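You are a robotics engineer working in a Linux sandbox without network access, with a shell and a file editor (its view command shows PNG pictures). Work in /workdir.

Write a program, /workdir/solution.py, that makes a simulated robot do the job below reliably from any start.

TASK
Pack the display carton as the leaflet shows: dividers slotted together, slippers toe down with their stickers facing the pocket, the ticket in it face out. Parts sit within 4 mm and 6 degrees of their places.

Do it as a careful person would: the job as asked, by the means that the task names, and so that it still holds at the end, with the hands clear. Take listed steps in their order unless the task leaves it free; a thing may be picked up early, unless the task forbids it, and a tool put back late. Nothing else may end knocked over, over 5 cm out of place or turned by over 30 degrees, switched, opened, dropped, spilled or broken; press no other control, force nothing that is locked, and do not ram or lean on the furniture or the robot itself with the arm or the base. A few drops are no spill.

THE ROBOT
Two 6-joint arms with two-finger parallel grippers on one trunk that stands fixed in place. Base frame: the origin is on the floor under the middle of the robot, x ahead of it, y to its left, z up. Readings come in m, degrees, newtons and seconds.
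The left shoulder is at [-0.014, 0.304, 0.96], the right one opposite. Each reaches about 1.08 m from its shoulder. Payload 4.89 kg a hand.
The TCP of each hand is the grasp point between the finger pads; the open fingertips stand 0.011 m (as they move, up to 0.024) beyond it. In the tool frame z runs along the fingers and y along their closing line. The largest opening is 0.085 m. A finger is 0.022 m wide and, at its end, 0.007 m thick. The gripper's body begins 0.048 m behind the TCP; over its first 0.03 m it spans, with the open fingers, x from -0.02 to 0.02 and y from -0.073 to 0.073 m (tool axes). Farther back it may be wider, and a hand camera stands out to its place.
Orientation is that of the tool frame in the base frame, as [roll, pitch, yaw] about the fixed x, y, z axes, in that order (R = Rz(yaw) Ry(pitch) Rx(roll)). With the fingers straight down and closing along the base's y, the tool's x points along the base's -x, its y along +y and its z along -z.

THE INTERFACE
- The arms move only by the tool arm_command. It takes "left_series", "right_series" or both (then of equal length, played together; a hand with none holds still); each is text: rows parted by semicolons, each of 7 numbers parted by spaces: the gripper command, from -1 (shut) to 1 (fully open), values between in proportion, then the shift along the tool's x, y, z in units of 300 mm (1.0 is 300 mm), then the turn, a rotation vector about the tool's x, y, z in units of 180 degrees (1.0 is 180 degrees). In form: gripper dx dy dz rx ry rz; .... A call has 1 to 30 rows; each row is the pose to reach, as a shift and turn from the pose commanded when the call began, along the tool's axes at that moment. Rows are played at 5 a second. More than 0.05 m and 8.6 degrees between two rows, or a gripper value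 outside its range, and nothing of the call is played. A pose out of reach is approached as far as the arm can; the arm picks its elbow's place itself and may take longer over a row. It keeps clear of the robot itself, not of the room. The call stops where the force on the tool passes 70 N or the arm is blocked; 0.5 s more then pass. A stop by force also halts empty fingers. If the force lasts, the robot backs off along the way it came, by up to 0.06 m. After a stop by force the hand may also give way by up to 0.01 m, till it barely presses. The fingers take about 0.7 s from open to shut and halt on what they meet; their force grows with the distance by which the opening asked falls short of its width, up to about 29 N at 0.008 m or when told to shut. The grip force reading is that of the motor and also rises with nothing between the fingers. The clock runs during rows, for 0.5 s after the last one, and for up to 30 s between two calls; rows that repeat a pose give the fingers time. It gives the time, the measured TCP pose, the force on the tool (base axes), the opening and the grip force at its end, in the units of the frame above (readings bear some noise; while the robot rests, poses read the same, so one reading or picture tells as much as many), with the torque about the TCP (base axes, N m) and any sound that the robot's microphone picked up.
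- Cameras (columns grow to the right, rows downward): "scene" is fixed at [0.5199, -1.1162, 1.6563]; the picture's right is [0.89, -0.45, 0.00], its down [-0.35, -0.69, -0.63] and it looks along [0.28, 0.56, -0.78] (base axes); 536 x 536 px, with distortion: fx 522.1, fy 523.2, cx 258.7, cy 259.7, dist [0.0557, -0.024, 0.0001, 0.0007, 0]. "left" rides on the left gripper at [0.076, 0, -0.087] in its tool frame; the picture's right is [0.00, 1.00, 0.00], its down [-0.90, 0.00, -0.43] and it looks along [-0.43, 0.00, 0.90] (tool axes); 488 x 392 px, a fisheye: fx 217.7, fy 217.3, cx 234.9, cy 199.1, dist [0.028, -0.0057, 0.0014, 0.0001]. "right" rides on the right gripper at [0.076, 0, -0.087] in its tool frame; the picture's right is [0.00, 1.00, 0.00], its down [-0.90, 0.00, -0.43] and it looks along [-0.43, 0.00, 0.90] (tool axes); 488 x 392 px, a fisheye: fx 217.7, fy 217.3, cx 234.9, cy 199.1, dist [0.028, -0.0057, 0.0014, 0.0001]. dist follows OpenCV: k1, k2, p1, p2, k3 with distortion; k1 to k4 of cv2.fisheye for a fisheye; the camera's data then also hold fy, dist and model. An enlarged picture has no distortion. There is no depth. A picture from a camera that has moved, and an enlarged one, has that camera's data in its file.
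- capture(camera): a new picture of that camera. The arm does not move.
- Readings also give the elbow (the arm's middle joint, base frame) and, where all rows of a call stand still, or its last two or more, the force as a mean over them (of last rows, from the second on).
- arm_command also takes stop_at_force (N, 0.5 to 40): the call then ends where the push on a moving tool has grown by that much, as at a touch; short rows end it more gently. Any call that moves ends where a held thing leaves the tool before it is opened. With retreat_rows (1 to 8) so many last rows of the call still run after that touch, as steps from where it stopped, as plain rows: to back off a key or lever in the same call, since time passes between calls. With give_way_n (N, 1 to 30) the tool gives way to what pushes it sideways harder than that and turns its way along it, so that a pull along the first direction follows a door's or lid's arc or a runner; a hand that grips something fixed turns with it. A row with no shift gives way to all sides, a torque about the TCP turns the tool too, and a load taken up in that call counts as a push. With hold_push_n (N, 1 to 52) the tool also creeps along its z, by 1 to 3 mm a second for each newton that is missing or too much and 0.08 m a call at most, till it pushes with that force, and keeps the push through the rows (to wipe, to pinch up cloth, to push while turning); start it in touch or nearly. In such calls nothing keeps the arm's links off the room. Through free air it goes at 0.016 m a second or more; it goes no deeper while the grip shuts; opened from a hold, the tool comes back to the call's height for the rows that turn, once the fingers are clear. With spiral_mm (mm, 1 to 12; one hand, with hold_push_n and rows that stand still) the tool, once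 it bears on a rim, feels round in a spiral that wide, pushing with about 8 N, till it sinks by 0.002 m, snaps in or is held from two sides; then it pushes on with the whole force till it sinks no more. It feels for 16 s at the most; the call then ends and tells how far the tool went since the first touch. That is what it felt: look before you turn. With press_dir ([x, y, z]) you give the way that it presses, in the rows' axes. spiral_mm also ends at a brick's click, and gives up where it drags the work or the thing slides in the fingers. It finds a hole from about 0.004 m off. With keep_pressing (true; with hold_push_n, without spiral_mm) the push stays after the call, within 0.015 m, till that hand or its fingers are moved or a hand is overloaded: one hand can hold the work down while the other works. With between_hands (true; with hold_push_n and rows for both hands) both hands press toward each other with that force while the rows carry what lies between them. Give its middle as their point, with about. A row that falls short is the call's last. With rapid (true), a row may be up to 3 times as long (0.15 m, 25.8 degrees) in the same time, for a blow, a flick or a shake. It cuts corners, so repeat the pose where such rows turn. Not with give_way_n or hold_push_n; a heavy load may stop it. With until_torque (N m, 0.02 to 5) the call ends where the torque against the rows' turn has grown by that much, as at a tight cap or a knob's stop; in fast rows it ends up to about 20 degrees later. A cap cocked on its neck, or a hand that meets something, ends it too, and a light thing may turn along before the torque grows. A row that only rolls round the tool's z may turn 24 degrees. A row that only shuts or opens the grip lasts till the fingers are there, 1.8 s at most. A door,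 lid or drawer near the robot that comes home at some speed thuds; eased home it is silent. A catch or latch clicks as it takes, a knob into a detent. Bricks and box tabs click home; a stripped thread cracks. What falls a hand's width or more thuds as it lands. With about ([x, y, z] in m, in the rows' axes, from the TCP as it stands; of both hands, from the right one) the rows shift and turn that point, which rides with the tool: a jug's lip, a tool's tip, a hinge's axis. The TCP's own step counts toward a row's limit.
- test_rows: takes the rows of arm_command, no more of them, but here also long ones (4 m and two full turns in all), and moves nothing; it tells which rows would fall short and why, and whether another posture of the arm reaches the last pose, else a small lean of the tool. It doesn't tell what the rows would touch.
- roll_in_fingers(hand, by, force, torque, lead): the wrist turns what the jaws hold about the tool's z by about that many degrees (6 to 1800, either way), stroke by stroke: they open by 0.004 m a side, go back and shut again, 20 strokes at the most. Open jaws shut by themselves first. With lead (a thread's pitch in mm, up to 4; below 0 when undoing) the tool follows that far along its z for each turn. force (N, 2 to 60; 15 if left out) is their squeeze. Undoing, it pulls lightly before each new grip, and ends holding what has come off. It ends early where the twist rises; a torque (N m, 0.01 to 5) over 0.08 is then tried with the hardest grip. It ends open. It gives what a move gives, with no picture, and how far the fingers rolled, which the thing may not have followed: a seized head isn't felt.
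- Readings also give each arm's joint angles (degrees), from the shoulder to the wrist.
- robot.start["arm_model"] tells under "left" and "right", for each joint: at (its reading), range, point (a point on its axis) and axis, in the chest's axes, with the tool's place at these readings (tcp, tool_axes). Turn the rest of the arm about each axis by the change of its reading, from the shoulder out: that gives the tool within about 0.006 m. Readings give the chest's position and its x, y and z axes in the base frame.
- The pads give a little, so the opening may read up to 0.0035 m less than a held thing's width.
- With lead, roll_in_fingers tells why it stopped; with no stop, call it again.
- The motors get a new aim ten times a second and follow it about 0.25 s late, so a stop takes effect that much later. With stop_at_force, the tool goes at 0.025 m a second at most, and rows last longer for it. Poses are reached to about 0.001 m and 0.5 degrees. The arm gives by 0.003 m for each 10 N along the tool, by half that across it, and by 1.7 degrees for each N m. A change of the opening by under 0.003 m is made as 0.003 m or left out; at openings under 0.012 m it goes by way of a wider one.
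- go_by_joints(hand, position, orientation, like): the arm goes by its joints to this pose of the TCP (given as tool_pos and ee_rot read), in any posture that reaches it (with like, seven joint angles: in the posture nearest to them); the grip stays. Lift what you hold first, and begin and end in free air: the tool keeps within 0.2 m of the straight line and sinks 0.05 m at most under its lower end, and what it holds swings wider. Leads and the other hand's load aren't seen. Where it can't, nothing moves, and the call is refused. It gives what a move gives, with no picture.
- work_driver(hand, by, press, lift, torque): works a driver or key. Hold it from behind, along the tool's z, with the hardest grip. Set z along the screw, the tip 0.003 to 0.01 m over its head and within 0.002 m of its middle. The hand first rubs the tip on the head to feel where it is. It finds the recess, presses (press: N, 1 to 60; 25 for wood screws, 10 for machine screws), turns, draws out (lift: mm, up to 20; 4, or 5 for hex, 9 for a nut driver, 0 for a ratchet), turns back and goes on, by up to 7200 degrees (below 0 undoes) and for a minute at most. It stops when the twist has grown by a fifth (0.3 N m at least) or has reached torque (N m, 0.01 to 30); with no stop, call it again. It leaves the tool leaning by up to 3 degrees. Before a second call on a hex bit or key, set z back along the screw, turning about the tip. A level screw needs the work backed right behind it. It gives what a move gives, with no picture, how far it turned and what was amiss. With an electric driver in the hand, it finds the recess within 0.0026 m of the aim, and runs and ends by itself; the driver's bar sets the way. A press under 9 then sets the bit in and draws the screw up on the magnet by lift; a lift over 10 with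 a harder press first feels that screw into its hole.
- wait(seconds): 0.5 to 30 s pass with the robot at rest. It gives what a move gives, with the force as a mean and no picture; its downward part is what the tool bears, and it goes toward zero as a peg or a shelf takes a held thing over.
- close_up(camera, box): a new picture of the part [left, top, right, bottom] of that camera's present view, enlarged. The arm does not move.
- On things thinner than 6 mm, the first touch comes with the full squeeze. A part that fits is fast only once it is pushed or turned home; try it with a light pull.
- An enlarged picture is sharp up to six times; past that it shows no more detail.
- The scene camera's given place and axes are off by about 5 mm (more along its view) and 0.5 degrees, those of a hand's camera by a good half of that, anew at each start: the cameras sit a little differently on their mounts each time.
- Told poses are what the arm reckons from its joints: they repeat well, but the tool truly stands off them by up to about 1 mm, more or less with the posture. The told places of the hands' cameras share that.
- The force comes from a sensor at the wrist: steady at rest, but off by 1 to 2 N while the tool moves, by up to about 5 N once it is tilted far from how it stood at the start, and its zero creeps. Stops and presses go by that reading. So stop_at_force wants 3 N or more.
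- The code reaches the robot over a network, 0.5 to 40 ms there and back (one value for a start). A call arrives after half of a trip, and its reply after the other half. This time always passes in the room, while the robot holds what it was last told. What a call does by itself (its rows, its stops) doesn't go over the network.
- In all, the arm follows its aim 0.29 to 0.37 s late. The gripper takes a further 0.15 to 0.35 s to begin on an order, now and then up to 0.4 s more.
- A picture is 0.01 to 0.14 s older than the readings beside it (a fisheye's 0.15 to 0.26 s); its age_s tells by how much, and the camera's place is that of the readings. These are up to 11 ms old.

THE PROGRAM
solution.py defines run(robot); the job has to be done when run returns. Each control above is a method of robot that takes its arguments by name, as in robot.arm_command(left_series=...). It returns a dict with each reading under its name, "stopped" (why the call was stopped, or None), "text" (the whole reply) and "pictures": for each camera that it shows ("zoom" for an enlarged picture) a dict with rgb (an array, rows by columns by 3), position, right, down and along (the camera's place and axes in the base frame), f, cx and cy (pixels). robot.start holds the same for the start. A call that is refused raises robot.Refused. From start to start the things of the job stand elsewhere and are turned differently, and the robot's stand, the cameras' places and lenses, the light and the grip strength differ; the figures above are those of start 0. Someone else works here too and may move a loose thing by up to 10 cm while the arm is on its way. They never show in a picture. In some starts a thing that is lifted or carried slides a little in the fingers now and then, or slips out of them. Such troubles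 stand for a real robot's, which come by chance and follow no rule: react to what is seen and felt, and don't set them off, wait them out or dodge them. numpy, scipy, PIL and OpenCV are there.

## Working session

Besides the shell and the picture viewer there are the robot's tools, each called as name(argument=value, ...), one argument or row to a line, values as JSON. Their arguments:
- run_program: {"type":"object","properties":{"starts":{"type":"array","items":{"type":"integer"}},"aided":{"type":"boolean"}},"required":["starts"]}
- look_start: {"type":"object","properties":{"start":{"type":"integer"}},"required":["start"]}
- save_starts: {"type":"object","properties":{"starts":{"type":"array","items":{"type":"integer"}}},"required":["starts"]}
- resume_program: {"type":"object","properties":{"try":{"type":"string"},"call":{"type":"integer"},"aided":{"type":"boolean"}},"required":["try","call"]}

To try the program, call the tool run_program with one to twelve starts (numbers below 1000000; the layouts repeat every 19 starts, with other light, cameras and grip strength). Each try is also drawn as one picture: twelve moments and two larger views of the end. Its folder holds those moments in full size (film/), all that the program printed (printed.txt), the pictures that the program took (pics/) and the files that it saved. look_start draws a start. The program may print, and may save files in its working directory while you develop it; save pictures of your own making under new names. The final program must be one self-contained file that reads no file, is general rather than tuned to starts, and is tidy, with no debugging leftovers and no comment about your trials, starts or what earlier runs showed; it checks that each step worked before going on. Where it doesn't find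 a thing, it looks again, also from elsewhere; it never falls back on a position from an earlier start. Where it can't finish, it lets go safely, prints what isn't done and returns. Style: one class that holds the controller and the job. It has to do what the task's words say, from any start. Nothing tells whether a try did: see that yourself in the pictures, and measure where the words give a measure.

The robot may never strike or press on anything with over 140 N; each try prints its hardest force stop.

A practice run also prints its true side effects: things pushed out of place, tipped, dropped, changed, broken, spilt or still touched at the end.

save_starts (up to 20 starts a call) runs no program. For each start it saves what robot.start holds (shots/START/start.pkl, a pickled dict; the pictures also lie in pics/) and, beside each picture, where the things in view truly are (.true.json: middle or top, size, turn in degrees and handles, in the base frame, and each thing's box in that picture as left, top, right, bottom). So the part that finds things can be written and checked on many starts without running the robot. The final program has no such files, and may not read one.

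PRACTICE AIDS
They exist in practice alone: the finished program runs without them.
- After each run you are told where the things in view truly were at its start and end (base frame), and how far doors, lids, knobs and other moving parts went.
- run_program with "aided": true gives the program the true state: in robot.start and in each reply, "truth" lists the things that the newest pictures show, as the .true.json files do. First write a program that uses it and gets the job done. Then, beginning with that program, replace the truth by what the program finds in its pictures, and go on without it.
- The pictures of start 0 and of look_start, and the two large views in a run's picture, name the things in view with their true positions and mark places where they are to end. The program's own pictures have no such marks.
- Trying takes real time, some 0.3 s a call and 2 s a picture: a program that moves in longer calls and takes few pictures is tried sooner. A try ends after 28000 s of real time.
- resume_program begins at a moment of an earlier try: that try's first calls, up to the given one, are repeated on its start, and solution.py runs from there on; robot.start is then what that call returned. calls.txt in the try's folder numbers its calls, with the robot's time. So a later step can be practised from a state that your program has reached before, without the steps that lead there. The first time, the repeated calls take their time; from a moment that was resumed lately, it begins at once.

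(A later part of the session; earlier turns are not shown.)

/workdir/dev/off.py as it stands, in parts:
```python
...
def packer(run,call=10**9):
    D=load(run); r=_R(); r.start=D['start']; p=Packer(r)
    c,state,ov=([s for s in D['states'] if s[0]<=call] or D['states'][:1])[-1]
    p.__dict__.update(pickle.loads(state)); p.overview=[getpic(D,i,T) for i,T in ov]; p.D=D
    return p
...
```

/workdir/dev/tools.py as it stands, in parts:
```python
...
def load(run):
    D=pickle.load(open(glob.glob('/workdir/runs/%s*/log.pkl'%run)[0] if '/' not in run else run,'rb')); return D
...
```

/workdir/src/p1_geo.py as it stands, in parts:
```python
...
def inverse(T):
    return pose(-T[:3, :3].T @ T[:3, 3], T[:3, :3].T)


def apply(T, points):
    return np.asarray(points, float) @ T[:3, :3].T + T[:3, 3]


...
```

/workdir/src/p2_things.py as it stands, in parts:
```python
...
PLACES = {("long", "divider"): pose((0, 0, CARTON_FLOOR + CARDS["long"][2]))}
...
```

```bash
cd /workdir && cat src/p3_vision.py src/p4_arm.py
```

```text
# ---------------------------------------------------------------- pictures

HAND_CAMERA = frame((0.076, 0, -0.0865), [(0, 1, 0), (-0.9026, 0, -0.4305), (-0.4305, 0, 0.9026)])
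BENCH_COLOUR = np.array([0.38, 0.45, 0.51])
# Hue, half the span of hue, least saturation.
COLOURS = {"card": (29, 14, 0.28), "orange": (26, 10, 0.68), "yellow": (57, 13, 0.2), "pink": (348, 19, 0.16),
           "blue": (206, 14, 0.33), "green": (106, 30, 0.2), "bench": (207, 35, 0.11)}


def told_pose(shot):
    return frame(shot["position"], [shot["right"], shot["down"], shot["along"]])


def box_around(lens, seen):
    """The box of a camera's whole view whose enlargement is the square round points (camera frame)."""
    flat = np.clip(seen[:, :2] / np.maximum(seen[:, 2:], 0.02), -1.25, 1.25)
    middle, half = (flat.min(0) + flat.max(0)) / 2, max(np.ptp(flat, axis=0).max() / 2, 0.085)
    square = corners(middle - half, middle + half)
    if lens.get("model") == "fisheye":
        radius = np.linalg.norm(square, axis=1, keepdims=True) + 1e-9
        square *= np.arctan(radius) * (1 + lens["dist"][0] * np.arctan(radius) ** 2) / radius
    pixels = np.clip(square * lens["f"] + (lens["cx"], lens["cy"]), 0, lens["rgb"].shape[1::-1])
    return [int(v) for v in np.sort(pixels, axis=0)[1:3].ravel()]


def viewpoint(target, axes, distance):
    """The tool pose with these axes from which the hand camera sees a target clear of the fingers."""
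    return pose(target, axes) @ pose(-apply(HAND_CAMERA, distance * unit((0, -0.28, 1))))


def white_balance(rgb):
    """The gains that give the bench, which fills much of this picture, its proper colour."""
    cool = rgb[..., 2] / (rgb[..., 0] + 0.05)
    gains = BENCH_COLOUR / np.median(rgb[cool >= np.percentile(cool, 75)], axis=0)
    return (gains / gains.mean()).astype(np.float32)


def project(picture, points):
    seen = apply(inverse(picture["pose"]), points)
    return seen[..., :2] / np.maximum(seen[..., 2:], 1e-3) * picture["f"] + picture["centre"]


def sample(image, pixels):
    grid = np.clip(np.asarray(pixels, np.float32), -9, 9999)
    if grid.ndim == 2:
        return sample(image, grid[None])[0]
    return cv2.remap(image, grid, None, cv2.INTER_LINEAR, borderMode=cv2.BORDER_REPLICATE)


def colour_map(picture, colour):
    """For each pixel, how well (0 to 1) it fits a named colour; "light" and "vivid" are open scales."""
    if colour not in picture["maps"]:
        smooth = cv2.GaussianBlur(picture["rgb"], (0, 0), 0.7)
        hue, saturation, value = cv2.split(cv2.cvtColor(smooth, cv2.COLOR_RGB2HSV))
        if colour == "light":
            result = 2.5 * np.log(smooth.mean(2) + 0.03)
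        elif colour == "vivid":
            result = 1.5 * np.log(np.maximum(smooth[..., 0] - smooth[..., 1], 0) + 0.05)
        elif colour == "white":
            result = ramp(saturation, 0.26, 0.18) * ramp(value / np.percentile(value, 98), 0.72, 0.85)
        else:
            middle, span, least = COLOURS[colour]
            result = (ramp(np.abs((hue - middle + 180) % 360 - 180), span + 3, span - 3)
                      * ramp(saturation, least - 0.05, least + 0.05) * ramp(value, 0.1, 0.18))
        picture["maps"][colour] = result.astype(np.float32)
    return picture["maps"][colour]


def in_view(picture, pixels):
    return np.all((pixels > 3) & (pixels < np.array(picture["rgb"].shape[1::-1]) - 4), axis=-1)


def shown(picture, points, screens=()):
    """Which points are in the picture, and not behind a hand or one of the boxes."""
    clear = in_view(picture, project(picture, points))
    for T, low, high in [*picture["hands"], *screens]:
        eye = (picture["pose"][:3, 3] - T[:3, 3]) @ T[:3, :3]
        way = (points - T[:3, 3]) @ T[:3, :3] - eye + 1e-12
        a, b = (low - eye) / way, (high - eye) / way
        enter, leave = np.minimum(a, b).max(-1), np.maximum(a, b).min(-1)
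        clear &= (enter > leave) | (enter < 0) | ((1 - enter) * np.linalg.norm(way, axis=-1) < 0.003)
    return clear


def colour_share(picture, colour, points):
    """How well the points that the picture shows fit a colour, on average."""
    seen = shown(picture, points)
    return np.sum(seen * sample(colour_map(picture, colour), project(picture, points))) / max(seen.sum(), 1)


def depth_inside(hull, pixels):
    """How far the pixels lie inside a convex polygon; below 0 is outside."""
    along = unit(np.roll(hull, -1, 0) - hull)
    outward = np.c_[along[:, 1], -along[:, 0]]
    return np.min(np.sum(outward * hull, 1) - pixels @ outward.T, axis=1)


def silhouette(solids, T, picture, count):
    """Points (thing's frame) and outward picture normals on the outline of convex solids."""
    flats = [project(picture, apply(T, solid)) for solid in solids]
    orders = [cv2.convexHull(flat.astype(np.float32), returnPoints=False).ravel() for flat in flats]
    hulls = [flat[order] for flat, order in zip(flats, orders)]
    rings = [solid[order] for solid, order in zip(solids, orders)]
    marks = [np.r_[0, np.cumsum(np.linalg.norm(np.roll(ring, -1, 0) - ring, axis=1))] for ring in rings]
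    spacing = max(ends[-1] for ends in marks) / count
    points, normals = [], []
    for ring, hull, ends in zip(rings, hulls, marks):
        where = np.interp(np.arange(spacing / 2, ends[-1], spacing), ends, np.arange(len(ends)))
        side, share = where.astype(int), (where % 1)[:, None]
        spots = ring[side] + share * (np.roll(ring, -1, 0) - ring)[side]
        outward = unit((np.roll(hull, -1, 0) - hull)[side, ::-1] * (1, -1))
        beside = project(picture, apply(T, spots)) + outward
        free = np.all([depth_inside(other, beside) < 0 for other in hulls], axis=0)
        points.append(spots[free])
        normals.append(outward[free])
    return np.vstack(points), np.vstack(normals)


def face_edges(rims, T, picture):
    """Points (thing's frame) and outward picture normals on the rims of the faces in view."""
    points, along, outward, facing = rims.transpose(1, 0, 2)
    pixels = project(picture, apply(T, points))
    normals = unit(project(picture, apply(T, points + 1e-4 * along)) - pixels)[:, ::-1] * (1, -1)
    normals *= np.sign(np.sum(normals * (project(picture, apply(T, points + 1e-4 * outward)) - pixels), 1))[:, None]
    faced = np.sum(unit(apply(inverse(T), picture["pose"][:3, 3]) - points) * facing, 1) > 0.15
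    return points[faced], normals[faced]


def edge_candidates(part, T, picture, reach, screens):
    """Looks across each visible edge of a model's part, up to reach (m), for edges in the picture.

    Gives the edge's points and normals, and a table with a row for each point: the size of a pixel,
    the noise (pixels), the places of five edges along the normal, and their strengths."""
    if "rims" in part:
        points, normals = face_edges(part["rims"], T, picture)
    else:
        points, normals = silhouette(part["solids"], T, picture, 130 / len(part["solids"]) ** 0.5)
    visible = shown(picture, apply(T, points), screens)
    points, normals = points[visible], normals[visible]
    if not len(points):
        return points, normals, np.zeros((0, 12))
    pixels = project(picture, apply(T, points))
    grain = apply(inverse(picture["pose"]) @ T, points)[:, 2] / picture["f"]
    limit = np.clip(reach / grain, 3, 70)[:, None]
    steps = np.arange(-int(limit.max()) - 4, int(limit.max()) + 5)
    lines = pixels[:, None] + steps[None, :, None] * normals[:, None]
    colours = sum(sample(picture["rgb"], lines + normals[:, None, ::-1] * (k, -k)) for k in (-1.2, 0, 1.2)) / 3
    slope = np.linalg.norm(ndimage.gaussian_filter1d(colours, 0.8, axis=1, order=1), axis=2)
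    strength = np.sqrt(ramp(slope, 0.012, 0.1)) * (slope >= ndimage.maximum_filter1d(slope, 3, axis=1))
    strength *= in_view(picture, lines) & (np.abs(steps) <= limit)
    if part["colour"]:
        member = sample(colour_map(picture, part["colour"]), lines)
        strength *= ramp(ndimage.correlate1d(member, [0.3, 0.4, 0.3, 0, -0.3, -0.4, -0.3], axis=1), 0.08, 0.4)
    rows, best = np.arange(len(points))[:, None], np.argsort(-strength[:, 1:-1], axis=1)[:, :5] + 1
    before, at, after = (slope[rows, best + k] for k in (-1, 0, 1))
    offsets = steps[best] + np.clip((after - before) / (2 * np.abs(2 * at - before - after) + 1e-9), -0.5, 0.5)
    return points, normals, np.c_[grain, np.hypot(0.5, part["tolerance"] / grain),
                                  offsets + np.sum(pixels * normals, 1)[:, None], strength[rows, best]]


def vote(slopes, offsets, strengths, widths):
    """A random search for the change x that brings most edges (x @ slopes) onto edges found."""
    chance, best = np.random.default_rng(0), np.zeros((1, len(slopes)))
    for scatter, width in zip((1.0, 0.5, 0.25, 0.12, 0.06), widths):
        tries = np.vstack([best, chance.choice(best, 400) + scatter * chance.normal(size=(400, len(slopes)))])
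        moves = (tries @ slopes / width).astype(np.float32)
        hits = np.max([strength / (1 + (moves - offset) ** 2) for offset, strength
                       in zip(np.float32(offsets.T / width), np.float32(strengths.T))], axis=0)
        best = tries[np.argsort(0.4 * np.sum(tries ** 2, 1) - hits.sum(1))[:15]]
    return best[0]


def fit(model, T, pictures, spread, reach, screens=(), about=(0, 0, 0),
        camera="scene", play=(0.0007, 0.0007, 0, 0, 0, 0)):
    """Refines a thing's pose, and the place of one camera, on the edges in the pictures.

    spread and play tell how far (m, degrees; own axes) thing and camera may be off; a seventh spread
    lets the thing's width vary by that share. The thing turns about the given point of its own.
    Gives the pose, the share of the visible edges that were found where they belong, and the
    camera's correction."""
    scales = np.diag(np.r_[play, spread, 0])
    scales = scales[scales.any(1)]

    def unpack(x):
        values = x @ scales
        correction = nudge(values[:6])
        thing = T @ pose(about) @ nudge(values[6:12]) @ inverse(pose(about)) @ np.diag([1 + values[12], 1, 1, 1])
        views = [{**p, "pose": p["pose"] @ correction} if p["camera"] == camera else p for p in pictures]
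        return thing, list(itertools.product(views, model)), correction

    def places(x, edges):
        thing, views, _ = unpack(x)
        return np.concatenate([np.sum(normals * project(picture, apply(thing, points)), 1)
                               for (picture, _), (points, normals, _) in zip(views, edges)])

    x = np.zeros(len(scales))
    for stage, radius in enumerate((reach, min(reach, 0.004), 0.002)):
        thing, views, _ = unpack(x)
        edges = [edge_candidates(part, thing, p, radius + part["tolerance"], screens) for p, part in views]
        table = np.vstack([found for _, _, found in edges])
        if len(table) < 8:
            return T, 0.0, np.eye(4)
        (grain, noise), strengths, at = table[:, :2].T, table[:, 7:], places(x, edges)
        offsets = table[:, 2:7] - at[:, None]
        slopes = np.array([places(x + 1e-3 * step, edges) - at for step in np.eye(len(x))]) / 1e-3
        change = np.zeros(len(x))
        if stage == 0:
            change = vote(slopes, offsets, strengths, np.geomspace(np.maximum(0.2 * reach / grain, noise), noise, 5))
        for softness in (3, 2, 2, 2):
            misses = (offsets - (change @ slopes)[:, None]) / noise[:, None]
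            weights = ramp(strengths, 0.1, 0.5) / (1 + (misses / softness) ** 2) ** 2
            miss, pull = misses[np.arange(len(misses)), weights.argmax(1)], 0.3 * weights.max(1) * slopes / noise
            change += np.linalg.solve(pull @ (slopes / noise).T + np.eye(len(x)), pull @ miss - x - change)
        x += change
    agreed = np.any((strengths > 0.2) & (np.abs(misses) < 2.2), axis=1)
    thing, _, correction = unpack(x)
    return frame(thing[:3, 3], thing[:3, :3].T), agreed.sum() / max(len(agreed), 20), correction


def search(part, rests, pictures, low, high, yaws=range(0, 360, 12), step=0.005):
    """Poses, likeliest first, in which a thing's colour fills its outline and ends there.

    It may lie in any of the resting poses, turned about the vertical, between low and high (x, y)."""
    middle = apply(rests[0], np.vstack(part["solids"]).mean(0))
    spots = np.dstack(np.meshgrid(np.arange(low[0], high[0], step), np.arange(low[1], high[1], step), middle[2]))
    pixels = [project(picture, spots) for picture in pictures]
    coloured = [in_view(p, at) * sample(cv2.blur(colour_map(p, part["colour"]), (9, 9)), at)
                for p, at in zip(pictures, pixels)]
    spots = spots[np.max(coloured, axis=0) > 0.6]
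    tiles, found = (spots[:, :2] // 0.12) @ (100, 1), []
    for tile, rest, yaw in itertools.product(np.unique(tiles), rests, yaws):
        group, turned = spots[tiles == tile], pose(R=turn("z", yaw)) @ rest
        T = pose((group.mean(0) - apply(turned, np.vstack(part["solids"]).mean(0))) * (1, 1, 0)) @ turned
        shifts, contrast, count = group - group.mean(0), 0, 0
        for picture in pictures:
            if in_view(picture, project(picture, group)).any():
                points, normals = silhouette(part["solids"], T, picture, 50 / len(part["solids"]) ** 0.5)
                at = project(picture, apply(T, points) + shifts[:, None])
                across = normals * 1.2 * step * picture["f"] / apply(inverse(picture["pose"]), group[0])[2]
                inner, outer = (sample(colour_map(picture, part["colour"]), at + k * across) for k in (-1, 1))
                contrast += np.sum((inner - outer) * in_view(picture, at), 1)
                count += in_view(picture, at).sum(1)
        scores = contrast / (count + 10)
        found.append((scores.max(), pose(shifts[scores.argmax()]) @ T))
    return [T for score, T in sorted(found, key=lambda item: -item[0]) if score > 0.25]


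def colours_at(pictures, points, screens=()):
    """The colours of the points in all the pictures that show them."""
    return np.vstack([sample(p["rgb"], project(p, points))[shown(p, points, screens)] for p in pictures])


def read_sticker(T, pictures, screens=()):
    """Which foot a slipper is for, by its red or dark blue sticker; None where neither is seen."""
    red, green, blue = colours_at(pictures, apply(T, sticker_ring(0.8)), screens).T
    if np.sum(red > 1.75 * np.maximum(green, blue)) > 0.3 * len(red):
        return "left"
    return "right" if np.sum(blue > 1.33 * np.maximum(red, green)) > 0.3 * len(red) else None


# ---------------------------------------------------------------- arms and obstacles

DOWN = np.diag([-1.0, 1.0, -1.0])
MOVING_JOINTS = [0, 1, 3, 4, 5, 6]


def read_arm(start, side):
    told, chest = start["arm_model"][side], frame(start["chest position"], start["chest axes"])
    at, limits, points, axes = (np.array(told[key], float)[MOVING_JOINTS]
                                for key in ("at", "range", "point", "axis"))
    points[5] = points[4] + ((points[5] - points[4]) @ axes[4]) * axes[4]
    return {"at": at, "limits": limits, "points": apply(chest, points), "axes": unit(axes) @ chest[:3, :3].T,
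            "tool": chest @ frame(told["tcp"], told["tool_axes"])}


def forward(arm, joints):
    """The tool's pose and the places of the joints."""
    moved, places = np.eye(4), []
    for point, axis, change in zip(arm["points"], arm["axes"], joints - arm["at"]):
        places.append(apply(moved, point))
        moved = moved @ pivot(point, axis, change)
    return moved @ arm["tool"], np.array(places)


def joints_for(arm, tool, spare=1.0):
    """The elbow-up joint angles for a tool pose; None where too little is to spare to the limits."""
    (base, shoulder, elbow, _, wrist, knuckle), axes = arm["points"], arm["axes"]
    across, motion = axes[1], tool @ inverse(arm["tool"])
    offset = np.cross(unit((wrist - knuckle) * (1, 1, 0)), base - knuckle)[2]
    before, after = (heading(v) - np.degrees(np.arcsin(np.clip(offset / np.hypot(*v[:2]), -1, 1)))
                     for v in (knuckle - base, apply(motion, knuckle) - base))
    pan = (after - before) * axes[0][2]
    motion = pivot(base, axes[0], -pan) @ motion
    ahead = motion[:3, :3] @ axes[5]
    pitch = angle_about(across, axes[5], ahead)
    pitched = pivot(wrist, across, pitch)[:3, :3]
    upper, lower, span = (v - (v @ across) * across for v in (
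        elbow - shoulder, wrist - elbow, apply(motion, knuckle) + pitched @ (wrist - knuckle) - shoulder))
    cosine = (span @ span - upper @ upper - lower @ lower) / (2 * np.sqrt((upper @ upper) * (lower @ lower)))
    if abs(cosine) > 1.002 - 0.022 * spare:
        return None
    bent = angle_about(across, upper, lower)
    bend = np.sign(bent) * np.degrees(np.arccos(np.clip(cosine, -1, 1))) - bent
    lift = angle_about(across, upper + pivot(elbow, across, bend)[:3, :3] @ lower, span)
    nod = angle_about(axes[4], axes[5], pitched.T @ ahead)
    rest = pivot(knuckle, axes[4], -nod)[:3, :3] @ pitched.T @ motion[:3, :3]
    joints = arm["at"] + [pan, lift, bend * (axes[2] @ across), (pitch - lift - bend) * (axes[3] @ across),
                          nod, angle_about(axes[5], axes[4], rest @ axes[4])]
    low, high = arm["limits"].T
    joints = (joints - low + 4) % 360 + low - 4
    within = np.all((joints > low - 1 + 3 * spare) & (joints < high + 1 - 3 * spare))
    return joints if within and abs(ahead @ across) < 1 - 0.05 * spare else None


def fingertip(opening):
    """How far the fingertips stand beyond the TCP."""
    return np.interp(opening, (0, 0.03, 0.06, 0.085), (0.024, 0.023, 0.0185, 0.011))


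def hand_balls(opening):
    """The gripper, its camera and the wrist as balls (x, y, z, radius) in the tool frame."""
    half, tip = opening / 2, fingertip(opening)
    finger = [(x, half + 0.004, tip - z, 0.004) for x in (-0.007, 0.007) for z in (0.004, 0.014)]
    finger += [(0, half + 0.008, tip - 0.028, 0.011), (0, half + 0.012, tip - 0.05, 0.016),
               (0, 0.03 + half / 2, -0.055, 0.021), (0, 0.045, -0.08, 0.021)]
    body = [(0, 0, -0.09, 0.036), (0, 0, -0.13, 0.043), (0, 0, -0.18, 0.045), (0, 0, -0.245, 0.062),
            (0.085, 0, -0.102, 0.024), (0.055, 0, -0.11, 0.014), (-0.048, 0, -0.13, 0.024)]
    return np.vstack([finger, np.array(finger) * (1, -1, 1, 1), body])


def hand_boxes(tool, opening):
    """The gripper as boxes, for telling what it hides from a camera."""
    half, tip = opening / 2, fingertip(opening)
    spans = [((-0.04, -0.042, -0.32), (0.04, 0.042, -0.052)), ((-0.07, -0.07, -0.32), (0.07, 0.07, -0.19)),
             ((-0.07, -0.02, -0.15), (0.105, 0.02, -0.092))]
    for side in (1, -1):
        spans += [((-0.013, side * (half - 0.001), -0.02), (0.013, side * (half + 0.017), tip + 0.002)),
                  ((-0.021, side * (half / 2), -0.1), (0.021, side * 0.076, tip - 0.036))]
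    return [(tool, *np.sort(span, axis=0)) for span in spans]


def moved_balls(T, balls):
    return np.c_[apply(T, balls[:, :3]), balls[:, 3]]


def link_balls(places):
    """The forearm and the first wrist joints as balls."""
    return np.c_[np.vstack([np.linspace(places[2], places[3], 6), places[4]]), np.full(7, 0.062)]


def clearance(balls, boxes):
    """The least gap between the boxes (pose, low, high) and a set of balls, or each of several sets."""
    least = np.ones(balls.shape[:-2])
    for T, low, high in boxes:
        local = (balls[..., :3] - T[:3, 3]) @ T[:3, :3]
        beyond = np.maximum(low - local, local - high)
        gaps = np.linalg.norm(np.maximum(beyond, 0), axis=-1) + np.minimum(beyond.max(-1), 0)
        least = np.minimum(least, np.min(gaps - balls[..., 3], axis=-1))
    return least


def joint_rows(arm, a, b):
    """Tool poses and joint places, a row apart, from joint angles a to b."""
    count = 2
    while True:
        shares = np.linspace(0, 1, count + 1)
        states = [forward(arm, a + (b - a) * share) for share in shares]
        longest = max(np.max(apart(p[0], q[0]) / (0.042, 8.0)) for p, q in zip(states, states[1:]))
        if longest < 1:
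            ends = [forward(arm, a + (b - a) * share) for share in (0.3 / count, 1 - 0.3 / count)]
            return [ends[0], *states[1:-1], ends[1], states[-1]]
        count = int(count * longest) + 1


def pointing(spin, lean=0.0, toward=0.0):
    """The tool's axes, fingers down, turned about the vertical and leaning toward a heading."""
    return turn("zyz", (spin - toward, -lean, toward)) @ DOWN


def heel_grasp(slant, skew=0.0):
    """The tool in a slipper's frame, gripping the sides of the heel and slanted toward the toe."""
    lowest = 0.003 + 0.011 * np.sin(np.radians(slant)) - SLIPPER[2]
    return backed(pose((0, -0.035, lowest), turn("z", skew) @ pointing(-90, slant, 90)), fingertip(0.03))



def any_grasps(T):
    """Tool poses, in its own frame, that grip a slipper at T from above, the surest first."""
    found = []
    ways = [(0, 0), *itertools.product((12, 24, 36, 48, 58, 66), range(0, 360, 15))]
    for (rank, (y, z, axis)), (lean, toward) in itertools.product(enumerate(HOLDS), ways):
        along = pointing(0, lean, toward)[:, 2] @ T[:3, :3]
        if abs(along[axis]) < 0.42:
            across = unit(np.eye(3)[axis] - along[axis] * along)
            for side, short in itertools.product((across, -across), (0.003, 0.009, 0.015)):
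                grasp = backed(pose((0, y, z), np.c_[np.cross(side, along), side, along]), short)
                found.append((0.4 * min(rank, 2) + 7 * along[axis] ** 2 + along[2] + 30 * short, grasp))
    return [grasp for _, grasp in sorted(found, key=lambda item: item[0])]


def let_go_pose(part, grasp):
    """A slipper's pose over a spot on the bench, as upright and as low as this grasp allows."""
    excess = max(np.arccos(np.clip(-grasp[2, 2], -1, 1)) - np.radians(62), 0)
    tilt = pose(R=from_vector(excess * unit(np.cross(grasp[:3, 2], (0, 0, -1)))))
    balls = np.vstack([moved_balls(tilt, body_balls(part)), moved_balls(tilt @ grasp, hand_balls(WIDE))])
    return raised(tilt, np.max(balls[:, 3] - balls[:, 2]))
```

```bash
cd /workdir && cat build.sh dev/debug.py dev/j.py dev/sum.py dev/off.py dev/ms.py dev/ed.py dev/lib.py; ls runs | tail -12
```

```text
#!/bin/bash
# build.sh [extra files]  -> solution.py
cd /workdir; cat src/p[0-9]_*.py "$@" > solution.py; python3 -c "import ast;ast.parse(open('solution.py').read())"; wc -l solution.py

# ---- development harness (not part of the final program)
import pickle as _pk, sys as _sys, time as _time, traceback as _tb
np.set_printoptions(precision=1, suppress=True, linewidth=200)
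_out=open('out.txt','w'); _pics=[]; _fits=[]; _cur=[None]; _calls=[0]; _truth={}
def _log(*a): print('%5.0f c%d'%(_cur[0].reading['t'],_calls[0]),*a,file=_out,flush=True)
def _six(D): return np.r_[D[:3,3]*1000,np.degrees(to_vector(D[:3,:3]))]
_fit=fit
def fit(model,T,pictures,spread,reach=0.005,screens=(),*a,**kw):
    r=_fit(model,T,pictures,spread,reach,screens,*a,**kw); f=_sys._getframe(1)
    name=f.f_code.co_name
    _fits.append(dict(name=name,model=model,T=T,pics=[(p['id'],p['pose']) for p in pictures],args=(spread,reach,screens,*a),kw=kw,result=r))
    _log('  fit',len(_fits)-1,name,'q %.2f'%r[1],_six(inverse(T)@r[0]),'cam',_six(r[2]),[p['id'] for p in pictures])
    return r
class _Link:
    def __init__(s,robot): s.r=robot; s.start=robot.start; s.Refused=robot.Refused
    def __getattr__(s,name):
        def call(**kw):
            _calls[0]+=1; r=getattr(s.r,name)(**kw)
            if r.get('truth'):
                tool=np.array(r.get('right_tool_pos',_cur[0].reading['right_tool_pos']))
                for t in r['truth']:
                    o=[u for u in _truth.get('now',[]) if u['name']==t['name']]
                    if o and min(np.linalg.norm(np.subtract(u['centre'],t['centre'])) for u in o)>0.006 and not any(t['name'].split()[0] in (h[0],'size') for h in _cur[0].held if 'left the' not in (r.get('stopped') or '')):
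                        _log('MOVED',t['name'],o[0]['centre'],o[0]['yaw'],'->',t['centre'],t['yaw'],t['tilt'],t['foot_top_z'],'tool',tool.round(2).tolist())
                _truth['now']=r['truth']; _truth.setdefault('all',[]).append((_calls[0],name,r['truth']))
            if r.get('stopped'): _log('STOP' if 'as much as' not in r['stopped'] else '  touch',r['stopped'][11:70],r.get('right_force'),r.get('right_opening'))
            if 'sound' in r.get('text','') or 'thud' in r.get('text',''): _log('SOUND',[l for l in r['text'].split('\n') if 'sound' in l or 'thud' in l])
            return r
        return call
def _wrap(name):
    g=getattr(Packer,name)
    def f(s,*a,**k):
        _log(name,*[x for x in a if isinstance(x,(str,tuple,float))]); t=_time.process_time()
        try: r=g(s,*a,**k)
        except Setback as e:
            if not hasattr(e,'seen'): _log('SETBACK in',name,*[x for x in a if isinstance(x,tuple)][:1],e); e.seen=1
            raise
        if name=='sits_well':
            P=inverse(s.carton)@_fits[-1]['result'][0]; _log('PLACED',a[0],_six(pose(P[:3,3]-PLACES[a[0]][:3,3],P[:3,:3]@PLACES[a[0]][:3,:3].T)),'' if r else 'NOTE bad q %.2f fit %d'%(_fits[-1]['result'][1],len(_fits)-1))
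        if name=='close_on': _log('  opening %.1f'%(s.opening()*1000),s.reading['right_grasp_force'])
        if name=='pack_part': _states.append((_calls[0],_pk.dumps({k:v for k,v in s.__dict__.items() if k not in('robot','reading','overview')}),[(p['id'],p['pose']) for p in s.overview]))
        if _time.process_time()-t>8: _log('  cpu',name,round(_time.process_time()-t))
        return r
    setattr(Packer,name,f)
_states=[]
for _n,_v in list(vars(Packer).items()):
    if callable(_v) and _n not in 'tool opening joint_places play line grip obstacles room_for picture carton_points packing_grasp __init__ best_match free_spots round_place view face follow_carton travel pack work lower screens way_in still_holding'.split(): _wrap(_n)
_picture=Packer.picture
def _pic(s,*a,**k):
    p=_picture(s,*a,**k); p['id']=len(_pics)
    _pics.append({**p,'rgb':cv2.imencode('.png',np.round(p['rgb']/s.gains[p['camera']]*255).astype(np.uint8))[1],'gain':s.gains[p['camera']],'maps':{},'truth':_truth.get('now'),'tool':s.tool(),'opening':s.opening(),'tag':_sys._getframe(1).f_code.co_name})
    return p
Packer.picture=_pic
def _restore(p,run,call):
    D=_pk.load(open('/workdir/runs/%s/log.pkl'%run,'rb')); c,state,ov=[s for s in D['states'] if s[0]<=call][-1]
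    p.__dict__.update(_pk.loads(state))
    for i,T in ov:
        q=dict(D['pics'][i]); q['id']=len(_pics); _pics.append(dict(q)); q.update(rgb=cv2.imdecode(q['rgb'],1).astype(np.float32)/255*q['gain'],maps={},pose=T); p.overview.append(q)
def _true(p,part):
    tr=_truth['now']; t=[t for t in tr if t['name'].startswith(' '.join(part))]; ds=[u['centre'] for u in tr if 'divider' in u['name']]
    return ((np.array(t[0]['centre'])-np.mean(ds,0)*(1,1,0))@p.carton[:3,:3]-PLACES[part][:3,3]-(0,0,BENCH))*1000 if t else None
def job(p): p.work()
def run(robot):
    p=Packer(_Link(robot)); _cur[0]=p
    try: job(p)
    except Exception: _tb.print_exc(file=_out); print('EXC',_tb.format_exc()[-150:])
    try:
        for k,v in PLACES.items():
            if k[0] in ('left','right') and _truth: d=_true(p,k); print('TRUE',k[0][0].upper()+k[1][0],None if d is None else d.round(1),file=_out)
    except Exception: pass
    _out.close(); _pk.dump(dict(pics=_pics,fits=_fits,states=_states,truth=_truth.get('all'),start={k:v for k,v in robot.start.items()}),open('log.pkl','wb'))
def job(p):
    _restore(p,'017_start0',143)
    part=('right','yellow'); L=('left','yellow')
    def note(tag):
        p.picture(p.carton_points(),'scene'); _log('NOTE',tag,_true(p,L),_true(p,part),np.mean([u['centre'] for u in _truth['now'] if 'divider' in u['name']],0)*1000,p.reading['right_force'],p.opening())
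    p.take_slipper(part)
    lower=p.lower
    def slow(*goals):
        note('above')
        for g in goals: lower(g); note('down')
        for o in (0.036,0.042,0.048,0.054,0.062): p.grip(o); note('open')
        return True
    p.lower=slow
    p.pack_part(part); note('end')
# sum.py run-prefix [-v]: compact summary
import glob,re,sys,numpy as np
np.set_printoptions(precision=1,suppress=True,linewidth=200)
allq={};allp=[]
for d in sorted(glob.glob('/workdir/runs/%s*'%sys.argv[1])):
    try: L=[re.sub(' +',' ',l.strip()) for l in open(d+'/out.txt')]
    except Exception as e: print(d,e); continue
    print('==',d.split('/')[-1],[l for l in L if not l.startswith('TRUE')][-1][:40]); last={}; first={}
    for l in L:
        m=re.match(r'\d+ c\d+ fit (\d+) (\w+) q (\S+)',l)
        if m and not m[2].startswith(('find_','best_')): allq.setdefault(m[2],[]).append((float(m[3]),d.split('start')[-1]+':'+m[1]))
        m=re.search(r"PLACED \('(\w+)', '([\w ]+)'\) \[(.*)\]",l)
        if m: last[m[1],m[2]]=np.array(m[3].split(),float); first.setdefault((m[1],m[2]),last[m[1],m[2]])
        if re.search('SETBACK|MOVED|STOP|SOUND|Error|Setback|NOTE|Refused',l): print('  ',l.replace(' toddler slipper','').replace("'",'')[:170])
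    print('   placed',' '.join('%s%s %.1f/%.0f'%(k[0][0].upper(),k[1][0],np.linalg.norm(v[:3]),np.linalg.norm(v[3:])) for k,v in last.items()))
    tr=[l.split(' ',2) for l in L if l.startswith('TRUE')]
    if tr: print('   true',' '.join('%s %.1f'%(a,np.linalg.norm(np.array(b.strip('[]').split(),float))) for _,a,b in tr if b!='None'))
    allp+=[v*((1,1,1,1,1,1) if k[0]=='left' else (-1,1,1,1,-1,-1)) for k,v in first.items() if k[0] in('left','right')]
for k,v in allq.items(): print(k,'median %.2f'%np.median([a for a,_ in v]),' '.join('%.2f@%s'%a for a in sorted(v)[:5]))
if allp: print('first placements',len(allp),'mean',np.mean(allp,0),'sd',np.std(allp,0),'x',np.percentile(np.array(allp)[:,0],[0,10,25,50,75,90,100]))
exec(open('/workdir/dev/lib.py').read())
exec(compile(open('/workdir/src/p5_control.py').read(),'p5_control.py','exec'))
class _R: pass
def packer(run,call=10**9):
    D=load(run); r=_R(); r.start=D['start']; p=Packer(r)
    c,state,ov=([s for s in D['states'] if s[0]<=call] or D['states'][:1])[-1]
    p.__dict__.update(pickle.loads(state)); p.overview=[getpic(D,i,T) for i,T in ov]; p.D=D
    return p
def why(p,tool,opening,*without):
    j=joints_for(p.arms['right'],tool)
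    if j is None: return 'reach'
    names=['bench','unseen','leaflet','rack','carton',*p.packed,*p.loose]; B=np.vstack([moved_balls(tool,hand_balls(opening)),link_balls(forward(p.arms['right'],j)[1])])
    g=[(clearance(B[:,None],p.obstacles(*[m for m in names if m!=n])),n) for n in names if n not in without]
    c,n=min(g,key=lambda a:a[0].min()); return '%s b%d %.1f'%(n,c.argmin(),c.min()*1000)
# ms.py scale cols run:item[:index]...
exec(open('/workdir/dev/lib.py').read())
sc=float(sys.argv[1]); ims=[];lab=[];C={}
for a in sys.argv[3:]:
    r,a,*ix=a.split(':'); D=C.get(r) or C.setdefault(r,load(r.replace('.','_start')+('/' if 0 else '')) if '.' not in r else load('/workdir/runs/%s/log.pkl'%r.replace('.','_start')))
    if a[0]=='p': ims.append(draw(getpic(D,int(a[1:])),[],sc)); lab.append(r+' '+a); continue
    f=D['fits'][int(a[1:])]
    for j,(i,T) in enumerate(f['pics']):
        if ix and str(j) not in ix[0]: continue
        p=getpic(D,i,T)
        if p['camera']==f.get('kw',{}).get('camera','scene'): p['pose']=T@f['result'][2]
        ims.append(draw(p,[(f['model'],f['result'][0])],sc,f['args'][2])); lab.append('%s %s p%d %s %.2f'%(r,a,i,f['name'],f['result'][1]))
sheet(ims,int(sys.argv[2]),labels=lab)
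import re
class F:
    def __init__(s,n): s.p='/workdir/'+n; s.t=open(s.p).read()
    def rep(s,a,b):
        assert s.t.count(a)==1,(s.t.count(a),a); s.t=s.t.replace(a,b); return s
    def fn(s,name,new):
        m=re.search(r'^( *)def %s\(.*\n(?:\1 .*\n|\n(?=\1 ))*'%name,s.t,re.M); assert m,name
        s.t=s.t[:m.start()]+new.strip('\n')+('\n' if new else '')+s.t[m.end()+(0 if new else 1):]; return s
    def save(s): open(s.p,'w').write(s.t)
for f in ('p0_head','p1_geo','p2_things','p3_vision','p4_arm'): exec(compile(open('/workdir/src/%s.py'%f).read(),f+'.py','exec'))
exec(open('/workdir/dev/tools.py').read())
016_start0
016_start2
017_start0
018_start0
019_start1
020_start1
021_start3
021_start4
021_start6
021_start7
021_start8
021_start9
```

```bash
cd /workdir && cat dev/tools.py && python3 dev/ms.py 0.9 3 021.8:p7 021.8:p8 021.6:f228:0 021.4:f234 && python3 dev/sum.py 021 | head -70
```

```text
import pickle,json,glob,sys,os,time
np.set_printoptions(precision=2,suppress=True,linewidth=170)
def mk(c,corr=np.eye(4),gain=1):
    return dict(rgb=c['rgb'].astype(np.float32)/255*np.float32(gain),f=c['f'],centre=np.array([c['cx'],c['cy']]),pose=told_pose(c)@corr,hands=hand_boxes(c['tool'],c.get('opening',0.085)) if 'tool' in c else [],maps={},tag=c.get('tag'),truth=c.get('truth'),tool=c.get('tool'),camera=c.get('cam'))
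def draw(pic,items,scale=1,screens=()):
    im=cv2.resize((np.clip(pic['rgb'],0,1)*255).astype(np.uint8),None,fx=scale,fy=scale,interpolation=cv2.INTER_CUBIC if scale>1 else cv2.INTER_AREA)
    for model,T in items:
      for part in model:
        pts,n,tab=edge_candidates(part,T,pic,0.002+part['tolerance'],screens)
        if not len(pts): continue
        px=project(pic,apply(T,pts))
        ok=np.any((tab[:,7:]>0.2)&(np.abs(tab[:,2:7]-(px*n).sum(1)[:,None])<2.2*tab[:,1:2]),1)
        for p,o in zip(px,ok): cv2.circle(im,tuple(np.round(((np.clip(p,-50,2000)+0.5)*scale-0.5)*16).astype(int).tolist()),14,(0,255,0) if o else (255,0,255),-1,cv2.LINE_AA,4)
    return im
def sheet(ims,cols,out='/workdir/dev/a.png',labels=None):
    h=max(i.shape[0] for i in ims);w=max(i.shape[1] for i in ims)
    W=np.zeros((h*((len(ims)+cols-1)//cols),w*min(cols,len(ims)),3),np.uint8)
    for k,i in enumerate(ims):
        if i.dtype!=np.uint8: i=(np.clip(i,0,1)*255).astype(np.uint8)
        if i.ndim==2: i=np.dstack([i]*3)
        W[h*(k//cols):h*(k//cols)+i.shape[0],w*(k%cols):w*(k%cols)+i.shape[1]]=i
        if labels: cv2.putText(W,str(labels[k]),(w*(k%cols)+4,h*(k//cols)+14),0,0.45,(255,255,0),1,cv2.LINE_AA)
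    cv2.imwrite(out,W[...,::-1])
def brief(T): return '%s %.1f'%((T[:3,3]*1000).round(1),heading(T[:3,0]))
def load(run):
    D=pickle.load(open(glob.glob('/workdir/runs/%s*/log.pkl'%run)[0] if '/' not in run else run,'rb')); return D
def getpic(D,i,T=None):
    p=dict(D['pics'][i]); p['rgb']=cv2.imdecode(p['rgb'],1).astype(np.float32)/255*p['gain']; p['maps']={}
    if T is not None: p['pose']=T
    return p
== 021_start3 604 c315 empty_hand
   149 c78 MOVED left green [0.719, -0.052, 0.805] -57.0 -> [0.727, -0.051, 0.766] -56.0 0 [0.74, 0.792] tool [0.7, -0.12, 0.83]
   149 c78 STOP row 4 (right hand): the held thing left the tool; the comma [3.1, -0.4, -1.1] 0.0
   151 c78 SETBACK in put_in (left, green) the arm did not arrive (stopped in row 4 (right hand): the held thing left the tool; the commanded pose is now the measured one)
   276 c137 PLACED (left, pink) [-6.2 0.4 0.3 -0.7 -8.3 -2.2] NOTE bad q 0.96 fit 286
   364 c187 SETBACK in pack_part (right, pink) it is not found
   471 c238 SETBACK in pack_part (right, green) it is not found
   488 c248 SETBACK in pack_part (right, green) it is not found
   506 c258 SETBACK in pack_part (right, green) it is not found
   524 c268 SETBACK in pack_part (right, green) it is not found
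   542 c278 SETBACK in pack_part (right, green) it is not found
   560 c288 SETBACK in pack_part (right, green) it is not found
   placed Ld 0.9/0 Sd 0.2/0 Sd 0.5/0 Sd 0.3/0 Lg 1.7/1 Lb 1.3/3 Lp 0.8/2 Ly 0.5/2 Ry 2.5/2 Rp 3.0/1 Rb 1.9/1 Tc 1.4/0
   true Lg 1.6 Lb 1.1 Lp 0.6 Ly 1.5 Ry 3.7 Rp 3.4 Rb 3.0 Rg 334.5
== 021_start4 627 c341 empty_hand
   282 c147 PLACED (left, green) [ 3.9 0. -0.9 -1. 3.2 -0.1] NOTE bad q 0.90 fit 176
   341 c182 PLACED (right, yellow) [ 5.3 -0.5 0.2 -1. 8.8 -0.2] NOTE bad q 0.91 fit 194
   363 c197 PLACED (right, yellow) [ 4.2 0.3 0.2 -1.1 7.4 1.1] NOTE bad q 0.94 fit 199
   512 c274 PLACED (right, pink) [-3.1 0.7 0.9 -0.8 -0.3 0.6] NOTE bad q 0.29 fit 234
   512 c274 SETBACK in pack_part (right, pink) it is not found
   530 c284 SETBACK in pack_part (right, pink) it is not found
   548 c294 SETBACK in pack_part (right, pink) it is not found
   566 c304 SETBACK in pack_part (right, pink) it is not found
   584 c314 SETBACK in pack_part (right, pink) it is not found
   placed Ld 0.2/0 Sd 0.2/0 Sd 0.3/0 Sd 0.4/0 Lg 1.3/1 Lb 2.3/1 Lp 2.8/2 Ly 3.3/3 Ry 0.2/3 Rp 3.3/1 Rb 0.8/3 Rg 1.4/5 Tc 0.5/0
   true Lg 1.4 Lb 3.2 Lp 3.9 Ly 4.5 Ry 0.8 Rp 5.6 Rb 1.6 Rg 1.3
== 021_start6 584 c314 empty_hand
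   181 c91 STOP row 1 (right hand): the held thing left the tool; the comma [-2.0, 0.9, 0.3] 0.0317
   263 c132 STOP row 1 (right hand): the held thing left the tool; the comma [-0.2, -1.5, 0.0] 0.0317
   385 c195 PLACED (right, blue) [ 5.1 0.2 0.9 -0.7 7.8 -1.5] NOTE bad q 0.86 fit 194
   391 c199 STOP row 1 (right hand): the held thing left the tool; the comma [-1.2, 1.5, -0.5] 0.03
   443 c228 PLACED (right, green) [ 4.4 -0.2 0.8 0.2 7.4 -0.7] NOTE bad q 0.47 fit 204
   486 c258 SETBACK in put_in (ticket, card) it has shifted too far in the fingers
   496 c264 MOVED size ticket [0.651, -0.502, 0.805] -89.0 -> [0.689, -0.502, 0.765] -90.0 90 [0.764, 0.767] tool [0.65, -0.48, 0.93]
   515 c274 SETBACK in pack_part (ticket, card) it is not found
   532 c284 SETBACK in pack_part (ticket, card) it is not found
   550 c294 SETBACK in pack_part (ticket, card) it is not found
   567 c304 SETBACK in pack_part (ticket, card) it is not found
   584 c314 SETBACK in pack_part (ticket, card) it is not found
   placed Ld 0.4/0 Sd 0.4/0 Sd 0.5/0 Sd 0.7/0 Lg 1.4/2 Lb 2.9/2 Lp 3.0/1 Ly 2.1/1 Ry 3.5/3 Rp 2.4/1 Rb 2.3/1 Rg 1.6/1
   true Lg 1.0 Lb 3.7 Lp 3.2 Ly 2.8 Ry 4.3 Rp 2.5 Rb 3.1 Rg 1.9
== 021_start7 770 c395 empty_hand
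   187 c96 PLACED (left, green) [-5.6 0.3 0.4 -0.5 -8.4 -0.6] NOTE bad q 0.98 fit 161
   209 c111 PLACED (left, green) [-5.8 0.4 0.4 -0.5 -7.7 -0.4] NOTE bad q 0.98 fit 166
   344 c176 PLACED (left, yellow) [-5.2 0.4 0. -0.7 -8.4 -1.2] NOTE bad q 0.80 fit 183
   367 c191 PLACED (left, yellow) [-5.4 0.7 0.2 -0.8 -8. -1.3] NOTE bad q 0.94 fit 188
   370 c193 SETBACK in approach_slipper (left, green) it is not where it was
   386 c203 SETBACK in pack_part (left, green) it is not found
   441 c228 PLACED (left, yellow) [-5.4 0.5 0.1 -0.7 -8.1 -1.4] NOTE bad q 0.95 fit 340
   464 c243 SETBACK in pack_part (left, green) it is not found
   481 c253 SETBACK in pack_part (left, green) it is not found
   619 c315 MOVED right green [1.062, -0.788, 0.766] -159.0 -> [1.089, -0.778, 0.776] -145.0 28 [0.732, 0.819] tool [1.04, -0.74, 0.78]
   619 c315 STOP row 1 (right hand): the held thing left the tool; the comma [-1.2, -0.9, 4.0] 0.0
   623 c316 SETBACK in close_on (right, green) the fingers did not get hold of it
   623 c317 MOVED right green [1.09, -0.777, 0.775] -146.0 -> [1.106, -0.772, 0.766] -151.0 0 [0.74, 0.791] tool [1.04, -0.74, 0.78]
   644 c328 SETBACK in pack_part (right, green) it is not found
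   663 c338 SETBACK in pack_part (right, green) it is not found
   683 c348 SETBACK in pack_part (right, green) it is not found
   702 c358 SETBACK in pack_part (right, green) it is not found
   722 c368 SETBACK in pack_part (right, green) it is not found
   placed Ld 0.6/0 Sd 0.2/0 Sd 0.3/0 Sd 0.2/0 Lg 5.8/8 Lb 1.1/3 Lp 1.5/2 Ly 0.6/3 Ry 2.5/2 Rp 3.0/2 Rb 1.7/1 Tc 1.4/0
   true Lg 2.1 Lb 1.0 Lp 2.3 Ly 1.0 Ry 3.1 Rp 3.5 Rb 2.2 Rg 342.6
== 021_start8 484 c202 empty_hand
   65 c32 SETBACK in pack_part (short, divider 1) it is not found
   82 c42 SETBACK in pack_part (short, divider 1) it is not found
   107 c52 SETBACK in pack_part (short, divider 2) it is not found
   132 c62 SETBACK in pack_part (short, divider 2) it is not found
   157 c72 SETBACK in pack_part (short, divider 3) it is not found
   183 c82 SETBACK in pack_part (short, divider 3) it is not found
   208 c92 SETBACK in pack_part (short, divider 1) it is not found
```

View /workdir/dev/a.png

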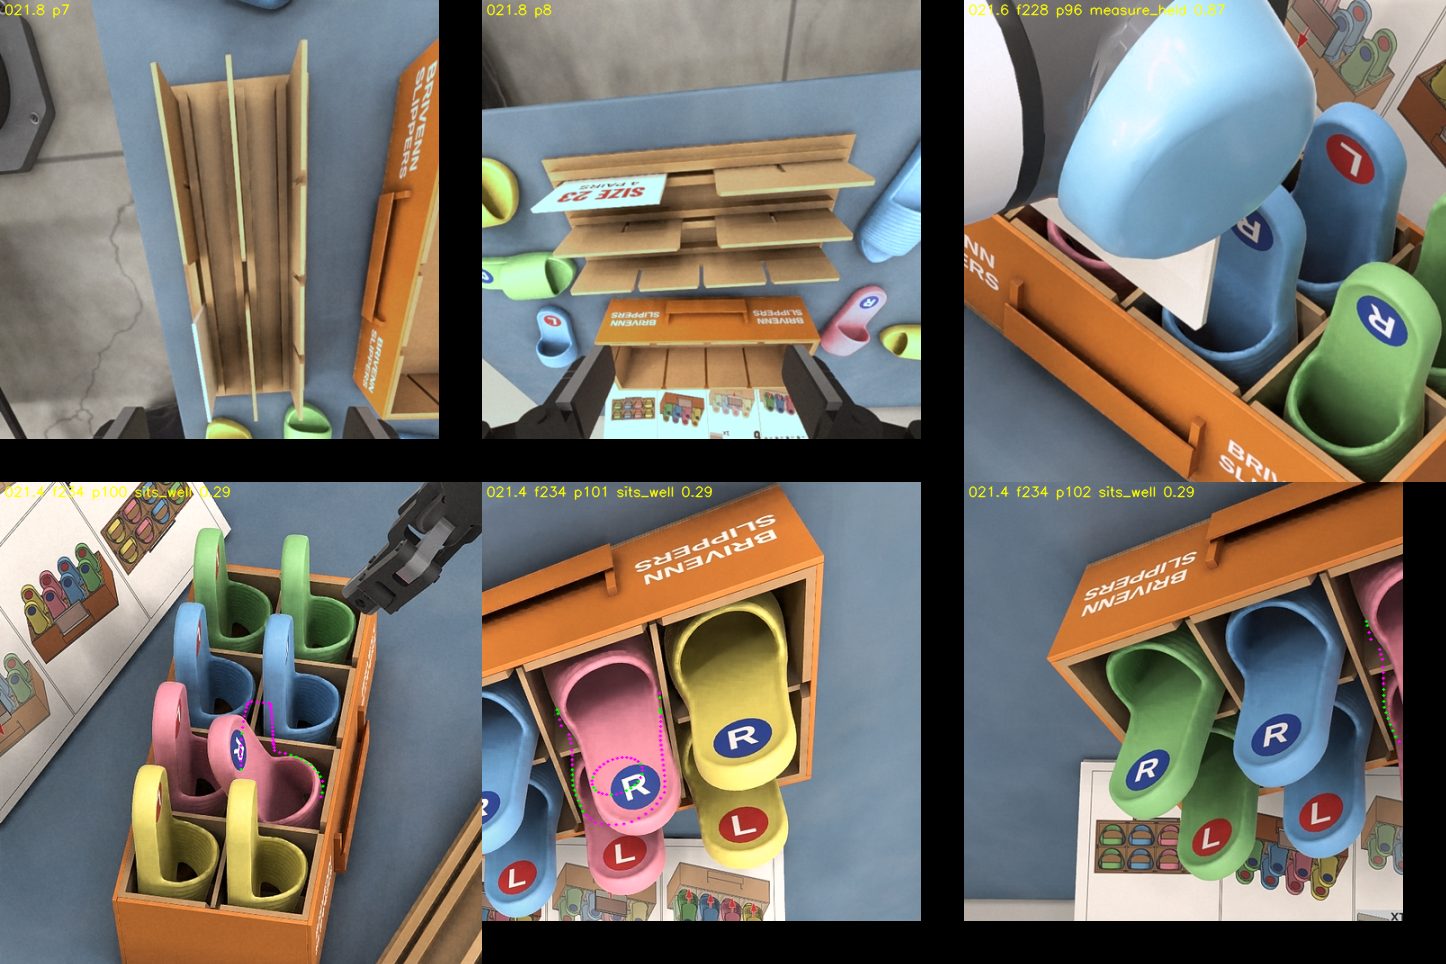

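```bash
cd /workdir && cat dev/tr.py; cat > dev/hist.py <<'E'
# hist.py run name : true trace of a thing in the carton frame
exec(open('/workdir/dev/off.py').read())
p=packer(sys.argv[1]); last=None
for name in sys.argv[2:]:
  print(name)
  for c,n,tr in p.D['truth']:
    t=[t for t in tr if t['name'].startswith(name)]
    if not t: continue
    t=t[0]; part=tuple(name.split()); v=(apply(inverse(p.carton),t['centre'])-PLACES[part][:3,3])*1000
    k=(t['centre'],t['yaw'],t['tilt'])
    if k!=last and np.linalg.norm(v)<60: print('  ',c,v.round(1),t['yaw'],t['tilt'],t['foot_top_z'],t.get('size'))
    last=k
E
python3 dev/hist.py 021_start4 "right pink" "left yellow" "left pink"; grep -n "pack_part\|PLACED ('right', 'pink" runs/021_start4/out.txt | cut -c1-110 | sed -n 9,22p; python3 - <<'E'
import pickle
D=pickle.load(open('/workdir/runs/021_start4/log.pkl','rb'))
print([t for t in D['truth'][-30][2] if 'pink' in t['name'] or 'carton' in t['name']])
E
```

```text
# tr.py run : measured vs true x offsets of packed slippers (toward little toe), over time
exec(open('/workdir/dev/lib.py').read())
D=load(sys.argv[1])
carton=None; seq={}
for k,f in enumerate(D['fits']):
    if f['name']=='follow_carton':
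        carton=f['result'][0]; tr=D['pics'][f['pics'][-1][0]]['truth']
        ds=[t['centre'] for t in tr if 'divider' in t['name']]
        for t in tr:
            if 'slipper' in t['name'] and 0.81<t['centre'][2]<0.83:
                part=tuple(t['name'].split()[:2]); d=apply(inverse(carton),t['centre'])-PLACES[part][:3,3]
                seq.setdefault(part,[]).append(d[0]*1000*(1 if part[0]=='left' else -1))
        if len(ds)==4: seq.setdefault('div',[]).append(apply(inverse(carton),np.mean(ds,0))[0]*1000)
for k,v in seq.items(): print(k,np.round(v,1))
right pink
   209 [2.7 0.1 0.4] 114.0 90 [0.743, 0.898] [0.062, 0.151, 0.052]
   210 [-1.8 -0.4  0.4] 114.0 90 [0.744, 0.895] [0.062, 0.151, 0.052]
   211 [-0.8 -0.7  0.4] 114.0 90 [0.744, 0.896] [0.062, 0.151, 0.052]
   258 [-3.9  2.6  1.4] 111.0 77 [0.74, 0.903] [0.062, 0.151, 0.052]
   259 [-5.2  2.   1.4] 112.0 72 [0.738, 0.903] [0.062, 0.151, 0.052]
left yellow
   139 [-0.8 -0.1  0.4] 114.0 90 [0.743, 0.897] [0.062, 0.151, 0.052]
   140 [ 3.3 -0.6 -0.6] 114.0 90 [0.744, 0.895] [0.062, 0.151, 0.052]
   141 [ 3.3 -0.6 -0.6] 113.0 90 [0.743, 0.895] [0.062, 0.151, 0.052]
   158 [ 3.7  0.4 -0.6] 113.0 90 [0.743, 0.895] [0.062, 0.151, 0.052]
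   186 [ 4.6  0.  -0.6] 113.0 90 [0.743, 0.896] [0.062, 0.151, 0.052]
   210 [ 3.7  0.4 -0.6] 113.0 90 [0.743, 0.896] [0.062, 0.151, 0.052]
   258 [ 4.6  0.  -0.6] 113.0 90 [0.743, 0.896] [0.062, 0.151, 0.052]
   259 [ 4.6  0.  -0.6] 112.0 90 [0.742, 0.896] [0.062, 0.151, 0.052]
left pink
   123 [-0.5 -0.2  0.4] 113.0 90 [0.742, 0.897] [0.062, 0.151, 0.052]
   124 [ 3.6 -0.6 -0.6] 112.0 90 [0.744, 0.895] [0.062, 0.151, 0.052]
   125 [ 2.7 -0.3 -0.6] 112.0 90 [0.744, 0.895] [0.062, 0.151, 0.052]
   158 [ 3.   0.7 -0.6] 112.0 90 [0.744, 0.895] [0.062, 0.151, 0.052]
   186 [ 3.9  0.3 -0.6] 112.0 90 [0.743, 0.895] [0.062, 0.151, 0.052]
296:  282 c147 pack_part ('left', 'green')
326:  309 c166 pack_part ('right', 'yellow')
342:  341 c182 pack_part ('right', 'yellow')
358:  363 c197 pack_part ('right', 'pink')
373:  396 c213 PLACED ('right', 'pink') [-1.4 -0.4  0.  -0.7  1.2  0.2] 
374:  396 c213 pack_part ('right', 'blue')
398:  428 c229 pack_part ('right', 'green')
425:  488 c255 pack_part ('right', 'yellow')
457:  512 c274 PLACED ('right', 'pink') [-3.1  0.7  0.9 -0.8 -0.3  0.6] NOTE bad q 0.29 fit 234
467:  512 c274 pack_part ('right', 'pink')
468:  512 c274 SETBACK in pack_part ('right', 'pink') it is not found
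497:  530 c284 pack_part ('right', 'pink')
498:  530 c284 SETBACK in pack_part ('right', 'pink') it is not found
527:  548 c294 pack_part ('right', 'pink')
[{'name': 'display carton', 'centre': [0.888, -0.406, 0.782], 'size': [0.287, 0.135, 0.085], 'yaw': -70.0, 'tilt': 0, 'foot_top_z': [0.74, 0.825]}, {'name': 'left pink toddler slipper', 'centre': [0.908, -0.366, 0.819], 'size': [0.062, 0.151, 0.052], 'yaw': 112.0, 'tilt': 90, 'foot_top_z': [0.743, 0.896]}, {'name': 'right pink toddler slipper', 'centre': [0.852, -0.377, 0.821], 'size': [0.062, 0.151, 0.052], 'yaw': 112.0, 'tilt': 72, 'foot_top_z': [0.738, 0.903]}]
```

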